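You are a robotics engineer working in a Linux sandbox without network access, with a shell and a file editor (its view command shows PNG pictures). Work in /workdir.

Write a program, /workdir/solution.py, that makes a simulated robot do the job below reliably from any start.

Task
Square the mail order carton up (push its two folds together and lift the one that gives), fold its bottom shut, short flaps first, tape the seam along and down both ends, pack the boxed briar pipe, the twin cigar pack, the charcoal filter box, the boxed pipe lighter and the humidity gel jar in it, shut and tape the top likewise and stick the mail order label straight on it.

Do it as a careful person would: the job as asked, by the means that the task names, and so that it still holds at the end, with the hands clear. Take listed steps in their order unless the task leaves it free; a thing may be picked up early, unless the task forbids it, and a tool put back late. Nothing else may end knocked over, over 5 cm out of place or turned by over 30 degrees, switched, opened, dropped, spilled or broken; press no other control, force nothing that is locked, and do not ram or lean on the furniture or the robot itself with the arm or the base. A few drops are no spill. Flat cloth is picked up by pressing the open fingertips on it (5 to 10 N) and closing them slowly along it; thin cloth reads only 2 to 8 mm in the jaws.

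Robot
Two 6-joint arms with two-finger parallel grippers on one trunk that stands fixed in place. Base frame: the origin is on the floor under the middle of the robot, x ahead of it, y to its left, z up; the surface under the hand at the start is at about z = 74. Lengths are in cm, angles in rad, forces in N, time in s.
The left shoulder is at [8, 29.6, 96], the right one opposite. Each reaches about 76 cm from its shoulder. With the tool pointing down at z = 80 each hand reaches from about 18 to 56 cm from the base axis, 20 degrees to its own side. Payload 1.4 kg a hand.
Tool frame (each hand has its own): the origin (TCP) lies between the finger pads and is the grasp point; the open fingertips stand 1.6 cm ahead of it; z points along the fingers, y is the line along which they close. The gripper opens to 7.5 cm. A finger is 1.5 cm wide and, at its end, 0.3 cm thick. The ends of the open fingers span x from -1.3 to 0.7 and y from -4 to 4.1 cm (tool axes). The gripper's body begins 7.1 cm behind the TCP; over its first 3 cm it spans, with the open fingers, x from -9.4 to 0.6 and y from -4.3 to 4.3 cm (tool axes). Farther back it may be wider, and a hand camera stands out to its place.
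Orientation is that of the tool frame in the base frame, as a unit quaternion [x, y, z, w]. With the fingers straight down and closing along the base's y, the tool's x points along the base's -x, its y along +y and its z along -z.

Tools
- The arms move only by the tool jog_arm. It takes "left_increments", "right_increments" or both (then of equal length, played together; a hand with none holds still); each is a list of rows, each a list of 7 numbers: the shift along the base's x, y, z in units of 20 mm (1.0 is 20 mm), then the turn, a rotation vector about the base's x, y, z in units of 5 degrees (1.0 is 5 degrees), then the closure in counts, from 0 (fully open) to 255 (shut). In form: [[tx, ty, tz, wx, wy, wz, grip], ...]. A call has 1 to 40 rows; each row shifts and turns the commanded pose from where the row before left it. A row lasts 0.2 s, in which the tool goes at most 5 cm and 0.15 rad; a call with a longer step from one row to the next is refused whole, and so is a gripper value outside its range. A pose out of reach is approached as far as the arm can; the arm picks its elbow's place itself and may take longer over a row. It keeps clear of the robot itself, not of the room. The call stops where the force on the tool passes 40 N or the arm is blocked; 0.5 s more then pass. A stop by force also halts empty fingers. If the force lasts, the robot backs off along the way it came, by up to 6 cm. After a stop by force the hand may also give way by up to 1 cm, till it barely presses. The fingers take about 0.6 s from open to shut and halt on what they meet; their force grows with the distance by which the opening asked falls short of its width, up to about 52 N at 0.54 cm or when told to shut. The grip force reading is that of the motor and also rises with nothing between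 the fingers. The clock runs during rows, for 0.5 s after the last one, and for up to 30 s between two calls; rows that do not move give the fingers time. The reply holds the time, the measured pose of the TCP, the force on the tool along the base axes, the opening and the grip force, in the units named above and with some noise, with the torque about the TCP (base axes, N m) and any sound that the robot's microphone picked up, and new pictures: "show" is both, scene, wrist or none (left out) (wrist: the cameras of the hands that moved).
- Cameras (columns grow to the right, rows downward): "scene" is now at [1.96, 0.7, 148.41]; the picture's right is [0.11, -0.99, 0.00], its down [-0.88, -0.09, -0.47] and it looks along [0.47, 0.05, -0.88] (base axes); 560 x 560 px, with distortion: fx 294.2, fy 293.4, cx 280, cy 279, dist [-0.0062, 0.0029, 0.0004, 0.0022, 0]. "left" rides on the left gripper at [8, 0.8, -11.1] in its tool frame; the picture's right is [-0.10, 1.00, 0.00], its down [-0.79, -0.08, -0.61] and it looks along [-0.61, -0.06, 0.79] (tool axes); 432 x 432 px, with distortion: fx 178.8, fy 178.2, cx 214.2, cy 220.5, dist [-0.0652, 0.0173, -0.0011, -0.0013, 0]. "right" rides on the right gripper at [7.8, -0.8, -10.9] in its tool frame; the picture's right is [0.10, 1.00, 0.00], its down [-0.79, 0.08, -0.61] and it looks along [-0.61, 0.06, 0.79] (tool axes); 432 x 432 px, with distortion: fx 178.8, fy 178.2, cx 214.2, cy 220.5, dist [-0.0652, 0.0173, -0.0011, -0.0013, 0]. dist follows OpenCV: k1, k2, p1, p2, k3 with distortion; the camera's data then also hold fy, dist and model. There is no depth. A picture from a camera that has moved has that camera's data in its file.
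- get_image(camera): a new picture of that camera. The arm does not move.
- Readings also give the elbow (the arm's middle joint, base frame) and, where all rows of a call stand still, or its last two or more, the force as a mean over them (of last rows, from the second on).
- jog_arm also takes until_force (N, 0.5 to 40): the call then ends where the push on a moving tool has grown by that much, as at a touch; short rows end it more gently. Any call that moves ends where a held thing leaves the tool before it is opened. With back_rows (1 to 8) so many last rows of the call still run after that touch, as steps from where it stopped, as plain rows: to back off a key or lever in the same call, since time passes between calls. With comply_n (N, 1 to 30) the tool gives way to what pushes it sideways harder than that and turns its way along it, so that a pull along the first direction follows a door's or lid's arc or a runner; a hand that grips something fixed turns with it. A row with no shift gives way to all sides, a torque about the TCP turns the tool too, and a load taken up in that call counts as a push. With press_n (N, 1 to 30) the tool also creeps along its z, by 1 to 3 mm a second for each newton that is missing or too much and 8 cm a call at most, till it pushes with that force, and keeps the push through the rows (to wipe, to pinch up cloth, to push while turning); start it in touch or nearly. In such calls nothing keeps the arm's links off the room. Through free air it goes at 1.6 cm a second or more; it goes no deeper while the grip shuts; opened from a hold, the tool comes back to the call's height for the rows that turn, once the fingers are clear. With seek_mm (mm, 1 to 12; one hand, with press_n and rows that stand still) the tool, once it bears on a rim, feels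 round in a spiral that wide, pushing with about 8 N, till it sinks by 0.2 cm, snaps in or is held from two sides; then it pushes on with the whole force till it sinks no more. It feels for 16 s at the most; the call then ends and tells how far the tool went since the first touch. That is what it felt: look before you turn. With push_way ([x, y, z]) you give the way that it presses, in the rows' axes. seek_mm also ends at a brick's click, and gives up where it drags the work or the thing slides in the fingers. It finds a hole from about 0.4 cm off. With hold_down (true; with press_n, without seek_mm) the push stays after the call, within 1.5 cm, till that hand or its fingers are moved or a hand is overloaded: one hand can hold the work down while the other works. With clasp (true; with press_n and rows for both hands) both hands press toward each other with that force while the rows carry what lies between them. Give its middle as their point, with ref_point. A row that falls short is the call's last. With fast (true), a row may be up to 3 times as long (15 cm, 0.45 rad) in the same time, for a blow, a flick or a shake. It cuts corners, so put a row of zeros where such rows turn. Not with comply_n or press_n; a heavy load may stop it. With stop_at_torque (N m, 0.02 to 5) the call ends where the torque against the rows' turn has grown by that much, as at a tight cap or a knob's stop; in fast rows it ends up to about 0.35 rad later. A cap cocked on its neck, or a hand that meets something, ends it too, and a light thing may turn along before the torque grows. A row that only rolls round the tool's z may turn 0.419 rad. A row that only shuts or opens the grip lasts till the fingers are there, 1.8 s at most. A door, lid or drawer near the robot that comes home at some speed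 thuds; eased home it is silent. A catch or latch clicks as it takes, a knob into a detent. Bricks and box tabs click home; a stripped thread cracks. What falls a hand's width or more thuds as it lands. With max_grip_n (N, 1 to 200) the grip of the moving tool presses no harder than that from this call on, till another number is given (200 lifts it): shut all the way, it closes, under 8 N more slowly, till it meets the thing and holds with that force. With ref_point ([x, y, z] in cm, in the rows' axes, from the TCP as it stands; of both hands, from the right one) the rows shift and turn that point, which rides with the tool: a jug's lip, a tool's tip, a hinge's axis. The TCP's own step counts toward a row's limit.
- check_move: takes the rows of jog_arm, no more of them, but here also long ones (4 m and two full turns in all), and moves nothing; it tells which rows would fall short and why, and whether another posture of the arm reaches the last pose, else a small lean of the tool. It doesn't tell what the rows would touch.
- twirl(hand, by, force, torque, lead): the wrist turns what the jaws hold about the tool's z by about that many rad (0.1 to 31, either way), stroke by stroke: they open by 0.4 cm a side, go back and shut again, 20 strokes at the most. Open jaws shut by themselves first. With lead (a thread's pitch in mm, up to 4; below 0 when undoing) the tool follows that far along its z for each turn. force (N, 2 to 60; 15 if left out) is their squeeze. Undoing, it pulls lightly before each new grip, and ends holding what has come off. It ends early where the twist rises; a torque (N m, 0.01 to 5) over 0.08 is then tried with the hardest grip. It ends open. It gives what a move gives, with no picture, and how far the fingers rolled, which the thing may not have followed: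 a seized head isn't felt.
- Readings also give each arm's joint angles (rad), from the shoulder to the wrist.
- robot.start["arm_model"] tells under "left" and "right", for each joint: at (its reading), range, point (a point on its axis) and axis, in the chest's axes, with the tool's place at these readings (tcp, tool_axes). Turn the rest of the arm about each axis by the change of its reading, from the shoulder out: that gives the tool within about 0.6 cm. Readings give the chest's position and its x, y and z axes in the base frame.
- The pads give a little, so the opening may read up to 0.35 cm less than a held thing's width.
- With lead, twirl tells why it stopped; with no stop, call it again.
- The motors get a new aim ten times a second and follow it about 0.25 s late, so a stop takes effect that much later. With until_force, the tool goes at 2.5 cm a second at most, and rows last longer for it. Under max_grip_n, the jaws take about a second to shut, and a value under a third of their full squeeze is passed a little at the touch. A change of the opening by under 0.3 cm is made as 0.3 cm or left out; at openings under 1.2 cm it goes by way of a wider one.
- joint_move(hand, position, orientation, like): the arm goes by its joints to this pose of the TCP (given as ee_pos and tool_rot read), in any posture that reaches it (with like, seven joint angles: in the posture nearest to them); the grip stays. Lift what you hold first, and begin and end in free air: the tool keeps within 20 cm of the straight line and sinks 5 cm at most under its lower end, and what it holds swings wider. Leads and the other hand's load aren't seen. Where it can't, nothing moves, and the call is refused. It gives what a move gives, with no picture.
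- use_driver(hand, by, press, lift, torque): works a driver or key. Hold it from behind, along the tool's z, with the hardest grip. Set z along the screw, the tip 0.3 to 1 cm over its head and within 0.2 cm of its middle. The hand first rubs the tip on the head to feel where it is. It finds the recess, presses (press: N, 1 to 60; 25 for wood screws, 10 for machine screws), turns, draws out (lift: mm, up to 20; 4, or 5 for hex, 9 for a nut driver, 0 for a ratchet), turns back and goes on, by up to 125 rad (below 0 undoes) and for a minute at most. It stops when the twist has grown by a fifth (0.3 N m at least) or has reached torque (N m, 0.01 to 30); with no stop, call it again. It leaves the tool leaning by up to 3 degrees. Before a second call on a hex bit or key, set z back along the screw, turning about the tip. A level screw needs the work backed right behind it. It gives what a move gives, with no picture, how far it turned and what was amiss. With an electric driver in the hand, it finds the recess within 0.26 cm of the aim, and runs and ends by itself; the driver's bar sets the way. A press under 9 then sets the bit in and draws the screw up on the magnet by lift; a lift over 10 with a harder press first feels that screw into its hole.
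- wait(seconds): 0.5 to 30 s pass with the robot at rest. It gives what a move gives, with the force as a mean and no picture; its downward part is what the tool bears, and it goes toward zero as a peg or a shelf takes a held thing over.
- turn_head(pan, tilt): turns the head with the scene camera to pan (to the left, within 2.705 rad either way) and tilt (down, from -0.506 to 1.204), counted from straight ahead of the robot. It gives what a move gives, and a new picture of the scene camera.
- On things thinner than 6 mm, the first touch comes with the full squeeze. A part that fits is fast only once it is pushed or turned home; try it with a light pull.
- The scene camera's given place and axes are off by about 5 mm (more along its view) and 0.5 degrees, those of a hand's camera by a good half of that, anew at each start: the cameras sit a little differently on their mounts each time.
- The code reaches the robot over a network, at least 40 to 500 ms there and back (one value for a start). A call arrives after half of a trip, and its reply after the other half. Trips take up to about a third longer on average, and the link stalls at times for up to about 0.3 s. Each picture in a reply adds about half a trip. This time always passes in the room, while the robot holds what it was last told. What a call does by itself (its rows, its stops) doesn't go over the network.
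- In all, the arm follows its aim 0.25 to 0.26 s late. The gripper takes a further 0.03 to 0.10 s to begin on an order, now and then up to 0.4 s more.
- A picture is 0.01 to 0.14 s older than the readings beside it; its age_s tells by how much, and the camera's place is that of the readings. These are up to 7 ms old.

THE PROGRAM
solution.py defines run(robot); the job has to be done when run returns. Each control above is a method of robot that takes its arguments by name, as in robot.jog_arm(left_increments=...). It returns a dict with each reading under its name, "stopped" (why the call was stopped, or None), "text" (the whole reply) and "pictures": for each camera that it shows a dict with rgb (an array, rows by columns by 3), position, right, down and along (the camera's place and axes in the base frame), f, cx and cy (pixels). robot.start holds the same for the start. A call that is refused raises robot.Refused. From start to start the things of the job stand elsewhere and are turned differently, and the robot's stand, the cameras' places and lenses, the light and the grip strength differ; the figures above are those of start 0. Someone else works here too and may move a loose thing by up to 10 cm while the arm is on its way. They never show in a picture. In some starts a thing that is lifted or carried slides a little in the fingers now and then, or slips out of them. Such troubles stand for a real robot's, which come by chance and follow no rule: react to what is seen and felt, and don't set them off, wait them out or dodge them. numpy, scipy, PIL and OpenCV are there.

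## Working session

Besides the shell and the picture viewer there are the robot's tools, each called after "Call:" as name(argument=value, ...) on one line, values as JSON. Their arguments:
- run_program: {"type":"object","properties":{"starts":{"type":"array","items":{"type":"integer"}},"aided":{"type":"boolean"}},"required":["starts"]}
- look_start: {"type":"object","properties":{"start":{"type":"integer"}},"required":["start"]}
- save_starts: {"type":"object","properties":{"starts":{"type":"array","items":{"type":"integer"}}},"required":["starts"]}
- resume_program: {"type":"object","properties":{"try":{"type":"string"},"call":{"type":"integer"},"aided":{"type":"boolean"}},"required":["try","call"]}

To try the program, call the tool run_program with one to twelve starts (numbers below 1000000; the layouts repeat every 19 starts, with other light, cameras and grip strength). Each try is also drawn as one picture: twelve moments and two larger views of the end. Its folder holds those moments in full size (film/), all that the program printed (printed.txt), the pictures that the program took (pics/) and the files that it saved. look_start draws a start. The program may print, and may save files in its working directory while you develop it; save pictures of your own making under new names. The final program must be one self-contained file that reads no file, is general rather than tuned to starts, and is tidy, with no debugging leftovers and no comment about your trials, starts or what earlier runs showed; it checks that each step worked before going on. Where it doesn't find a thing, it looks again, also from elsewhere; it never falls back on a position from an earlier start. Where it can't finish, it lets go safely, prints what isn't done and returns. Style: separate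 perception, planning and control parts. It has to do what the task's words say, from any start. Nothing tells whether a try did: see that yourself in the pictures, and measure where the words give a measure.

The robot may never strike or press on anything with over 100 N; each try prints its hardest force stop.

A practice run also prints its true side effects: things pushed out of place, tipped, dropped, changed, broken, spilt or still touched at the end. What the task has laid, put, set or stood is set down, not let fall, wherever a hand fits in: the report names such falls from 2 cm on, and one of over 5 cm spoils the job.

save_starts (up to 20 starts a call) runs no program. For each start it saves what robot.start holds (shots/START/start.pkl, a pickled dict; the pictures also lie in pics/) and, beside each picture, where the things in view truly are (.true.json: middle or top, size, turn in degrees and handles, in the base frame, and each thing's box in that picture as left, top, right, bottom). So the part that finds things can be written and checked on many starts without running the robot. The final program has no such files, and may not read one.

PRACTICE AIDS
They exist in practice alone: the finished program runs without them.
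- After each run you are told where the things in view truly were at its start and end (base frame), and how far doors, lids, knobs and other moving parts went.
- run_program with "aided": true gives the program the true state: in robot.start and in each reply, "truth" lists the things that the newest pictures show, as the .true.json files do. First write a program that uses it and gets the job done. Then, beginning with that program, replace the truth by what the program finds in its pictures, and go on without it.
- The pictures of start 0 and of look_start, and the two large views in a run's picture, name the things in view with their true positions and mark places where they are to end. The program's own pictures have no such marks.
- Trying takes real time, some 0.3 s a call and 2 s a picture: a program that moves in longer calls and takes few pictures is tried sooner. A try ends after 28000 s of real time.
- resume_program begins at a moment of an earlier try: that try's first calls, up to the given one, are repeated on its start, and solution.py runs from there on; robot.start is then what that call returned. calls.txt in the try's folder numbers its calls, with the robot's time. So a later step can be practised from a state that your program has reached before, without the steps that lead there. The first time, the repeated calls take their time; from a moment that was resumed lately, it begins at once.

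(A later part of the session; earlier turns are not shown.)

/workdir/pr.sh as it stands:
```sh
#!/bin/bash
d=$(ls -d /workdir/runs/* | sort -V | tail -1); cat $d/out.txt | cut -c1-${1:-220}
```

```bash
cd /workdir; ./pr.sh 200; python3 mont.py last scene 4 1.8 170,190,410,360 -12:
```

```text
#146 off      t=530 l [38.2  0.1 97.5] err [-0.1 -0.3 -0.7] r [1. 0. 0.] push [-1.  1.  3.] w 5.17 
   A bbf=90 fbf=90 lbf=90 ftf=3 lw=88 [([30.5, -9.3, 87.6], -86.0, 90)] [([39.2, -8.6, 92.1], -86.0)]
148 top roller [-1.1 -0.4  1.2] push [-0.2  0.3 -3. ] rot [-2.  2. -3.] box [ 0.   0.1 -0. ] -86.0 [90.3, 90.3] rip, rip None
149 top roller [-11.4  -0.3   1.2] push [ 0.  -0.2 -3.2] rot [-3.  1. -4.] box [ 0.   0.1 -0. ] -86.0 [90.3, 90.2] rip None
150 edge roller [-13.1  -0.5   0.8] push [ 0.3 -0.  -0.4] rot [-2.  1. -4.] box [ 0.   0.2 -0. ] -86.0 [90.3, 90.2] None None
151 edge roller [-14.2  -0.7   0.9] push [-0.2 -0.1  1.1] rot [-2.  1. -4.] box [ 0.   0.2 -0. ] -86.0 [90.3, 90.2] None None
152 down roller [-14.7  -0.6  -1. ] push [-0.1 -0.   0.7] rot [-2.  1. -4.] box [ 0.   0.2 -0. ] -86.0 [90.3, 90.2] snap None
153 down roller [-14.4  -0.9  -4.2] push [-0.4 -0.   1.3] rot [-2.  2. -4.] box [ 0.   0.2 -0. ] -86.0 [90.3, 90.2] None None
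154 in roller [-13.5  -1.2  -5.7] push [-1.1  0.   2.3] rot [-2.  1. -5.] box [ 0.5  0.2 -0. ] -85.0 [90.3, 90.2] None None
155 in roller [-13.1  -1.2  -5.1] push [-0.4  0.2  1.6] rot [-2.  2. -4.] box [ 0.8  0.1 -0. ] -85.0 [90.3, 90.2] None None
156 tilt roller [-13.   -0.9  -4.8] push [0.1 1.  0.8] rot [-2.  2. -3.] box [ 1.   0.1 -0. ] -85.0 [90.3, 90.2] None None
157 tilt roller [-13.1  -0.5  -4.5] push [ 0.4  0.6 -0.3] rot [-2.  2. -2.] box [ 1.3  0.2 -0. ] -86.0 [90.3, 90.2] None None
(918, 1728, 3)
```

View /workdir/v/a.png

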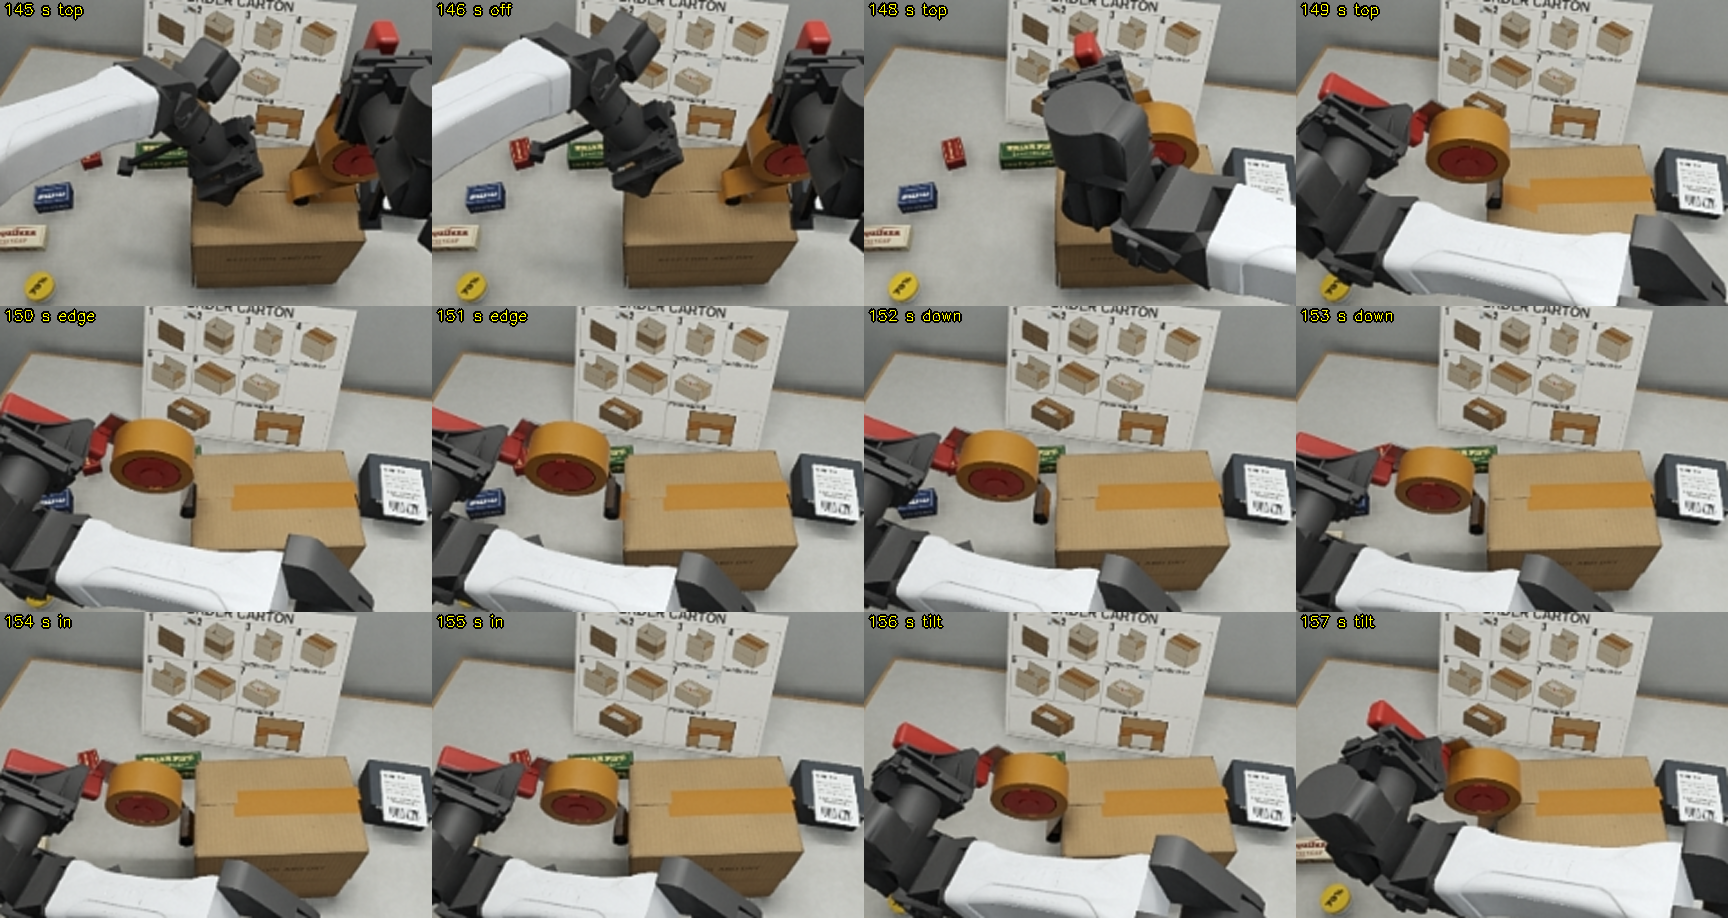

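```bash
cd /workdir && ls && cat dv.py
```

```text
__pycache__
cam.py
dev.py
dry.py
dv.py
fitgun.py
fitk.py
hand.py
kin.py
kv.py
lay.py
mont.py
ov.py
pics
pr.sh
runs
s2.py
s3.py
search1.py
shots
solution.py
start0
t1.py
tp.py
v
wr.py
"""dev control layer: aims with force feed-forward"""
import numpy as np, pickle, os, glob, builtins, copy
from kin import *
np.set_printoptions(precision=1,suppress=True,linewidth=170)
Z=np.array([0,0,1.]); X=np.array([1.,0,0]); Y=np.array([0,1.,0]); TIP=np.array([0,0,1.6]); O3=np.zeros(3)
def rotvec(R): return Rot.from_matrix(R).as_rotvec()
def sind(a): return np.sin(np.radians(a))
def cosd(a): return np.cos(np.radians(a))
def frame(z,x):
    z=unit(z); x=unit(np.asarray(x,float)-z*(z@x)); return np.c_[x,np.cross(z,x),z]
_out=open('out.txt','w') if '/runs/' in os.getcwd() else None
DRY=_out is None
def print(*a,**k):
    if not DRY: builtins.print(*a,file=_out,flush=True)
    elif a and str(a[0]).startswith(('!!','>>')): builtins.print(*a)
class Aim:
    """tool point ref (tool frame) at p, orientation R, pushing on the world with F there"""
    def __init__(s,p,R,F=O3,g=None,ref=TIP,M=O3): s.p=np.array(p,float); s.R=R; s.F=np.array(F,float); s.g=g; s.ref=np.array(ref,float); s.M=np.array(M,float)
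    def but(s,**k):
        a=copy.copy(s)
        for n,v in k.items(): setattr(a,n,np.array(v,float) if n in('p','F','ref','M') else v)
        return a
    def by(s,d): return s.but(p=s.p+d)
    def at(s,ref):
        d=s.R@(np.asarray(ref)-s.ref); return s.but(p=s.p+d,ref=ref,M=s.M-np.cross(d/100,s.F))
    def mix(s,o,k):
        s=s.at(o.ref); return Aim(s.p+(o.p-s.p)*k,rv(rotvec(o.R@s.R.T)*k)@s.R,s.F+(o.F-s.F)*k,o.g if k>0 else s.g,o.ref,s.M+(o.M-s.M)*k)
    @property
    def tcp(s): return s.p-s.R@s.ref
class Bot:
    def __init__(s,robot,resume=None):
        s.r=robot; s.mem={}; s.load={h:None for h in SIDE}
        if resume:
            L=pickle.load(open(glob.glob(f'/workdir/runs/{resume[0]:03d}_*')[0]+'/log.pkl','rb'))[:resume[1]+1]
            for d in L[:-1]: d.pop('pictures',None)
            s.log=L; s.last=s.rep=L[-1]; s.__dict__.update(copy.deepcopy(L[-1]['state'])); return
        s.last=robot.start; s.log=[]; s.T={}
        s.cmd={h:[s.pos(h),s.rot(h)] for h in SIDE}; s.grip={h:0 for h in SIDE}
        s.aim={h:Aim(s.pos(h),s.rot(h),ref=O3) for h in SIDE}
        s.note(s.last,'start')
    def pos(s,h): return np.array(s.last[h+'_ee_pos'],float)
    def rot(s,h): return Rot.from_quat(s.last[h+'_tool_rot']).as_matrix()
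    def tip(s,h,ref=TIP): return s.pos(h)+s.rot(h)@ref
    def q(s,h): return q6(s.last[h+'_joint angles'])
    def state(s): return copy.deepcopy(dict(cmd=s.cmd,grip=s.grip,aim=s.aim,load=s.load,mem=s.mem,T=s.T))
    def note(s,rep,tag):
        if 'left_ee_pos' in rep: s.last=rep
        for t in rep.get('truth',[]): s.T[t['name'].replace('mail order ','').replace('carton ','')]=t
        d={k:v for k,v in s.last.items() if k not in("pictures","truth")}; d.update(rep); d["tag"]=tag; d['state']=s.state(); d['cmd']=d['state']['cmd']
        s.log.append(d); s.rep=rep; return rep
    def save(s):
        if not DRY: pickle.dump(s.log,open('log.pkl','wb'))
    def push(s,h):
        """force that the hand exerts at its ref point, from the joints' give"""
        q=s.q(h); qc=ik(h,*s.cmd[h])
        if qc is None: return O3
        tau=(q-qc)*KP; c=s.tip(h,s.aim[h].ref)
        if s.load[h]: tau=tau-torques(h,q,[(s.tip(h,s.load[h][1]),-s.load[h][0]*Z)])
        J=np.array([torques(h,q,[(c,e)]) for e in np.eye(3)]).T; W=1/np.array([.6,.8,.8,.15,.12,.1])
        return -np.linalg.lstsq(J*W[:,None],tau*W,rcond=None)[0]
    def show(s,h,tag=''):
        a=s.aim[h]; p=s.tip(h,a.ref)
        print(f"#{len(s.log)-1} {tag:8s} t={s.last['clock']:.0f} {h[0]}",p,'err',p-a.p,'r',np.degrees(rotvec(s.rot(h)@a.R.T)).round(),'push',s.push(h).round(),'w',s.last[h+'_grip_width'],(s.last['stopped'] or '')[:50])
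    def command(s,h,a):
        q=ik(h,a.tcp,a.R)
        if q is None: return a.tcp,a.R
        loads=[(a.p,-a.F)]
        if s.load[h]: loads.append((a.tcp+a.R@s.load[h][1],-s.load[h][0]*Z))
        A=fk(h,q,True)[3]
        return fk(h,q-(torques(h,q,loads)-A@a.M)/KP)
    def move(s,left=None,right=None,v=15,w=35,tag='',hold=0,quiet=False,obs=None,**kw):
        """each hand: an Aim or a list of Aims (way points, passed together); v cm/s, w deg/s"""
        ways={h:(a if isinstance(a,list) else [a]) for h,a in(('left',left),('right',right)) if a is not None}
        n=max(map(len,ways.values())); rows={h:[] for h in ways}; cur=dict(s.aim); g=dict(s.grip)
        for k in range(n):
            nxt={h:wy[min(k,len(wy)-1)] for h,wy in ways.items()}; m=1
            for h,a in nxt.items():
                c0,c1=s.command(h,cur[h]),s.command(h,a)
                m=max(m,np.linalg.norm(cur[h].at(a.ref).p-a.p)/(v*.2),np.degrees(np.linalg.norm(rotvec(a.R@cur[h].R.T)))/(w*.2),np.linalg.norm(c1[0]-c0[0])/min(4,v*.2),np.linalg.norm(rotvec(c1[1]@c0[1].T))/.12)
            m=int(np.ceil(m-1e-6))
            for h,a in nxt.items():
                if a.g is not None: g[h]=a.g
                rows[h]+=[cur[h].mix(a,(j+1)/m).but(g=g[h]) for j in range(m)]; cur[h]=a
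        for h in rows: rows[h]+=[rows[h][-1]]*hold
        cmds={h:[s.command(h,a) for a in r] for h,r in rows.items()}
        for h,c in cmds.items():
            m=[min(margin(h,*x),margin(h,a.tcp,a.R)) for x,a in zip(c,rows[h])]; k=int(np.argmin(m))
            if m[k]<0.06:
                q=ik(h,*c[k]); print('!! margin',tag,h,k,len(c),round(m[k],2),c[k][0],None if q is None else list(map(float,q.round(2))))
        N=len(next(iter(rows.values())))
        if DRY:
            import hand; worst=(9,)
            for k in sorted({*range(0,N,3),N-1}):
                A=[rows[h][k] if h in rows else s.aim[h].but(g=s.grip[h]) for h in SIDE]
                worst=min(worst,(*hand.nearest(*[hand.H(h,a,7.5*(1-a.g/255)) for h,a in zip(SIDE,A)]),k))
            for h in rows:
                if obs:
                    w=min((*hand.nearest(hand.H(h,a,7.5*(1-a.g/255)),obs),k) for k,a in list(enumerate(rows[h]))[::2])
                    if w[0]<1.5: print('!! obs',tag,h,round(w[0],1),w[1:],N)
            if worst[0]<2.5: print('!! arms',tag,round(worst[0],1),worst[1:],N)
        for k in range(0,N,40):
            a={}
            for h in rows:
                p,R=s.cmd[h]; out=[]
                for (p1,R1),am in zip(cmds[h][k:k+40],rows[h][k:k+40]):
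                    out.append([float(x) for x in(*((p1-p)/2),*(np.degrees(rotvec(R1@R.T))/5),am.g)]); p,R=p1,R1
                    if DRY and (np.linalg.norm(out[-1][:3])>2.5 or np.linalg.norm(out[-1][3:6])>1.71): print('!! long row',tag,h,np.array(out[-1]))
                s.cmd[h]=[p,R]; s.aim[h]=am.but(g=None); s.grip[h]=am.g; a[h+'_increments']=out
            kk=dict(kw)
            if k+40<N: kk.pop('show',None)
            rep=s.r.jog_arm(**a,**kk)
            far=[l for l in rep['text'].split('\n') if 'out of reach' in l]
            if far and not rep['stopped']: rep['stopped']=far[0]
            if rep['stopped']:
                print('STOP',tag,rep['stopped'][:150]); s.last=rep
                for h in rows: s.cmd[h]=[s.pos(h),s.rot(h)]; s.aim[h]=Aim(s.pos(h),s.rot(h),ref=O3).at(s.aim[h].ref)
            s.note(rep,tag)
            if rep['stopped']: break
        if not quiet:
            for h in rows: s.show(h,tag)
        return rep
    def pic(s,cam,tag=''): return s.note(s.r.get_image(camera=cam),tag)
    def wait(s,t): return s.note(s.r.wait(seconds=t),'wait')
    def angles(s):
        tr=s.rep.get('truth',[])
        if not tr: return
        T={t['name']:t for t in tr}
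        print('   A',' '.join(f"{''.join(w[0] for w in t['name'].split()[3:])}={t['now']:.0f}" for t in sorted(tr,key=lambda t:t['name'].split()[::-1]) if 'now' in t and (abs(t['now'])>1.5) and 'back wall' not in t['name']),
              [(t['centre'],t['yaw'],t['tilt']) for t in tr if t['name']=='mail order carton'],[(t['top'],t['yaw']) for t in tr if t['name'].endswith('inside')])
def main(f,resume=None):
    def run(robot):
        b=Bot(robot,resume); robot_bot.append(b)
        try: f(b)
        except Exception:
            import traceback; builtins.print(traceback.format_exc()[-700:])
        b.save()
    return run
robot_bot=[]
def clasp(h,c,psi,P=0,gap=0,yaw=0,beta=40,g=None):
    F=Rz(yaw); n=F@(-SIDE[h]*Y); f=F@(cosd(psi)*X-sind(psi)*Z)
    return Aim(np.array(c)-(12.7+gap)*n,frame(cosd(beta)*n+sind(beta)*f,sind(beta)*n-cosd(beta)*f),P*n,g,ref=(.6,0,1.6))
def both(c,psi,P=0,gap=0,yaw=0,**k): return [clasp(h,c,psi,P,gap,yaw,**k) for h in SIDE]
def pairs(L): return [list(x) for x in zip(*L)]
def pinch(p,tilt,yaw=0,g=None,skew=0):
    F=Rz(yaw); return Aim(p,frame(F@(sind(tilt)*X-cosd(tilt)*Z),F@-Y)@Ry(skew),g=g,ref=(0,0,-1))
def fork(h,p,F=O3,tilt=40,yaw=0,psi=85,g=0): return Aim(p,clasp(h,O3,psi,yaw=yaw,beta=90-tilt).R@Rz(180),F,g,ref=(-.5,0,1.6))
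def nip(h,p,tilt=0,yaw=0,g=None,skew=-30,F=O3,ref=(0,0,-1)):
    G=Rz(yaw); return Aim(p,frame(G@(sind(tilt)*X-cosd(tilt)*Z),G@(SIDE[h]*Y))@Ry(skew),F,g,ref)
def box(b):
    t=b.T['carton']; i=b.T['inside']; yaw=i['yaw']+90
    return np.array(i['top'])+.6*Z,yaw,Rz(yaw)@-Y,Rz(yaw)@X
def arc(H,n,al,r): return H+r*(sind(al)*n+cosd(al)*Z)
def nor(n,al): return cosd(al)*n-sind(al)*Z
def jmix(h,a,c,n=4):
    """way points from a to c, straight in the joints"""
    q0,q1=ik(h,a.tcp,a.R),ik(h,c.tcp,c.R)
    return [Aim(*fk(h,q0+(q1-q0)*k/n),g=c.g,ref=O3) for k in range(1,n)]+[c]
ROLLER=np.array([14.15,-5.1,0]); GCOM=np.array([2.7,.2,0])
def gunR(t,phi,lean=0):
    T=Rz(t)@X; Xg=-(cosd(phi)*T+sind(phi)*Z); Yg=-sind(phi)*T+cosd(phi)*Z
    return rv(T*np.radians(lean))@np.c_[Xg,Yg,np.cross(Xg,Yg)]
class Grip:
    def __init__(s,flip,tau,hx=-6,hz=-.6): s.R=Ry(-tau)@DOWN@Rz(180*flip); s.p=np.array([hx,-1.7,hz])
    def tool(s,p): return s.R.T@(p-s.p)
    def lying(s,c,yaw,g=None,up=0,back=0):
        G=Rz(yaw); return Aim(np.array([*c[:2],76.9+up])+G@s.p-back*(G@s.R)[:,2],G@s.R,g=g,ref=O3)
    def roller(s,c,t,phi,F=O3,lean=0): return Aim(c,gunR(t,phi,lean)@s.R,F,ref=s.tool(ROLLER))
    @property
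    def load(s): return (4.,s.tool(GCOM))
def gun(b):
    t=b.T['red tape gun']; print('   gun',t['centre'],t['yaw'],t['tilt'],t.get('handles'),[k for k in b.T if 'tape' in k and 'gun' not in k]); return np.array(t['centre']),t['yaw']
def gunpose(b):
    """true roller place and frame, from middle, handle and tilt"""
    from scipy.optimize import least_squares
    t=b.T['red tape gun']; c=np.array(t['centre']); d=np.array(t['handles'][0])-c; G0=b.rot('right')@b.mem['grip'].R.T
    def res(x):
        G=rv(x)@G0; return np.r_[G@[-9.4,-1.8,0]-d,(np.degrees(np.arccos(G[2,2]))-t['tilt'])*.15,x*1.0]
    x=least_squares(res,O3).x; G=rv(x)@G0; return c+G@ROLLER,G,np.degrees(x)
def tapes(b): return {k:{n:v for n,v in t.items() if n not in('name','box')} for k,t in b.T.items() if 'tape' in k and 'gun' not in k}
```

```bash
cd /workdir && cat tp.py && cat kin.py && cat dry.py && cat solution.py && cat pr.sh
```

```text
from dv import *; import hand
class Tp:
    def __init__(s,b,C=(39.2,-8.6,92.9),yaw=4):
        s.b=b; s.C=np.array(C); s.u=Rz(yaw)@-Y; s.v=Rz(yaw)@X; s.t=90+yaw; s.G=b.mem['grip']=Grip(1,10,hx=-6); s.off=np.array([1.25,0,.2]); s.lean=-5
    def A(s,x,dz,ph,Fu=0,Fz=0,dv=0): return s.G.roller(s.C+x*s.u+dz*Z+s.off+dv*s.v,s.t,ph,-Fu*s.u-Fz*Z,lean=s.lean)
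    def go(s,W,tag,v=4,**k):
        b=s.b; b.move(right=W,v=v,tag=tag,show='scene',quiet=True,**k); c,G,x=gunpose(b); d=c-s.C; F=b.push('right'); i=b.T['inside']; e=np.array(i['top'])-s.C
        print(len(b.log)-1,tag,'roller',np.array([d@s.u,d@s.v,d[2]]),'push',np.array([F@s.u,F@s.v,F[2]]),'rot',x.round(),'box',np.array([e@s.u,e@s.v,e[2]+.8]),i['yaw'],[b.T[k+' bottom flap']['now'] for k in('front','back')],b.rep.get('heard'),b.rep['stopped'])
import numpy as np
from scipy.spatial.transform import Rotation as Rot
SIDE={'left':1.0,'right':-1.0}
Q_LO=np.array([-2.583,-1.536,0.035,-1.536,0.035,-2.059])
Q_HI=np.array([3.019,2.059,3.054,1.536,3.107,2.059])
def rv(v): return Rot.from_rotvec(np.asarray(v,float)).as_matrix()
def Rx(d): return rv([np.radians(d),0,0])
def Ry(d): return rv([0,np.radians(d),0])
def Rz(d): return rv([0,0,np.radians(d)])
def unit(v): v=np.asarray(v,float); return v/np.linalg.norm(v)
DOWN=np.diag([-1.,1.,-1.])
def geom(hand):
    s=SIDE[hand]
    P=np.array([[6,30*s,91.9],[8,30*s,96],[8,30*s,122.4],[2,30*s,146.9],[2,30*s,154.3],[2,30*s,154.3]],float)
    A=np.array([[0,0,-s],[0,1,0],[0,1,0],[0,1,0],[-s,0,0],[0,1,0]],float)
    t=np.array([6.4,30*s-16.63*s,154.3]); T=np.array([[1,0,0],[0,0,-s],[0,s,0]],float)
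    return P,A,t,T
def fk(hand,q,points=False):
    P,A,t,T=geom(hand); R=np.eye(3); o=np.zeros(3); pts=[]; axes=[]
    for p,a,qi in zip(P,A,q):
        pts.append(R@p+o); axes.append(R@a)
        r=rv(a*qi); o=o+R@(p-r@p); R=R@r
    if points: return R@t+o,R@T,np.array(pts),np.array(axes)
    return R@t+o,R@T
def q6(q7): return np.array([q7[0],q7[1],q7[3],q7[4],q7[5],q7[6]])
def ik(hand,p,R):
    """joint angles of the elbow-up posture, or None"""
    s=SIDE[hand]; p=np.asarray(p,float)
    W=p-4.4*R[:,0]-16.63*R[:,2]
    d=W-np.array([6,30*s,96]); az=np.arctan2(d[1],d[0])
    Ra=rv([0,0,-az])@R; z=Ra[:,2]
    q5=np.arccos(np.clip(-s*z[1],-1,1))
    pitch=np.arctan2(z[0],z[2])%(2*np.pi)
    if pitch>1.6*np.pi: pitch-=2*np.pi
    r=np.hypot(d[0],d[1])-2-7.4*np.sin(pitch); h=d[2]-7.4*np.cos(pitch)
    L1,L2,off=26.4,np.hypot(6,24.5),np.arctan2(6,24.5)
    D=np.hypot(r,h); c=(D*D-L1*L1-L2*L2)/(2*L1*L2)
    if abs(c)>1: return None
    e=np.arccos(c); q2=np.arctan2(r,h)-np.arctan2(L2*np.sin(e),L1+L2*np.cos(e)); q3=e+off
    q=np.array([-s*az,q2,q3,pitch-q2-q3,q5,0.])
    _,R0=fk(hand,q); M=R0.T@R
    q[5]=-s*np.arctan2(M[1,0],M[0,0])
    return q
def margin(hand,p,R):
    q=ik(hand,p,R)
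    if q is None: return -1.0
    m=np.minimum(q-Q_LO,Q_HI-q); m[2]=min(m[2],q[2]-0.30)
    return float(m.min())
KP=np.array([80,80,80,10,10,10.])
def torques(hand,q,loads):
    _,_,P,A=fk(hand,q,True)
    return sum(np.einsum('ij,ij->i',A,np.cross((np.asarray(c)-P)/100,F)) for c,F in loads)
def ff(hand,p,R,loads,kp=KP):
    """command that rests at p,R under loads [(point, force on the tool)]"""
    q=ik(hand,p,R)
    if q is None: return p,R
    return fk(hand,q-torques(hand,q,loads)/kp)
if __name__=='__main__':
    import pickle
    np.set_printoptions(precision=3,suppress=True)
    for i in [0,3,6]:
        s=pickle.load(open(f'shots/{i}/start.pkl','rb'))
        for h in SIDE:
            q=q6(s[h+'_joint angles']); p,R=fk(h,q)
            print(p-s[h+'_ee_pos'],Rot.from_matrix(R.T@Rot.from_quat(s[h+'_tool_rot']).as_matrix()).as_rotvec(),ik(h,p,R)-q)
    rng=np.random.default_rng(0); bad=0
    for k in range(500):
        for h in SIDE:
            q=rng.uniform([-1,0,.5,-1.4,.2,-2],[1,1.2,2.2,1.4,2.9,2]); p,R=fk(h,q); qq=ik(h,p,R)
            bad+= qq is None or np.abs(qq-q).max()>1e-4
    print(bad)
"""dry run of solution.py on a robot that is always where it is aimed: prints reach problems"""
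import sys,pickle,numpy as np
sys.path.insert(0,'/workdir')
import dv
from kin import *
class Fake:
    class Refused(Exception): pass
    def __init__(s,start): s.start=start; s.t=0
    def rep(s,**k):
        b=dv.robot_bot[-1]; d=dict(b.last); d['stopped']=None; d['text']=''; d['pictures']={}; d['truth']=list(b.T.values())
        for h in SIDE:
            p,R=b.aim[h].tcp,b.aim[h].R; d[h+'_ee_pos']=list(p); d[h+'_tool_rot']=list(Rot.from_matrix(R).as_quat()); q=ik(h,p,R)
            if q is not None: d[h+'_joint angles']=[q[0],q[1],0,*q[2:]]
        s.t+=max(len(k.get(h+'_increments',[])) for h in SIDE)*.2+.8+k.get('seconds',0)
        return d
    jog_arm=get_image=wait=turn_head=rep
import solution
F=Fake(pickle.load(open(f'/workdir/shots/{sys.argv[1] if len(sys.argv)>1 else 9}/start.pkl','rb')))
import lay; F.start['truth']=list(lay.things(int(sys.argv[1]) if len(sys.argv)>1 else 9).values())
solution.run(F); print('dry ok, time',round(F.t))
import sys; sys.path.insert(0,'/workdir')
from tp import *
def f(b):
    T=Tp(b); A,go=T.A,T.go
    a=b.aim['left']; b.move([a.but(F=O3),a.but(F=O3).by(5*Z-2*T.u)],v=6,tag='off',show='scene'); b.angles()
    h=Aim((38,42,92),Ry(-20)@DOWN,ref=O3); b.move(jmix('left',b.aim['left'],h),tag='away',quiet=True)
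    go(A(-2,1.2,70,.5,4),'top')
    go(A(-11,1.2,45,.5,4),'top')
    go(A(-12.7,1.1,40,0,2),'edge')
    go(A(-14.2,0.3,35,0,0),'edge')
    go(A(-14.5,-2,35,0,0),'down')
    go(A(-14.3,-4.5,35,0,0),'down')
    go(A(-13.5,-4.5,35,0,0),'in')
    go(A(-12.7,-4.5,35,0,0),'in')
    go(A(-12.7,-4.5,48,0,0),'tilt')
    go(A(-12.7,-4.5,62,0,0),'tilt')
run=main(f,(38,145))
#!/bin/bash
d=$(ls -d /workdir/runs/* | sort -V | tail -1); cat $d/out.txt | cut -c1-${1:-220}
```

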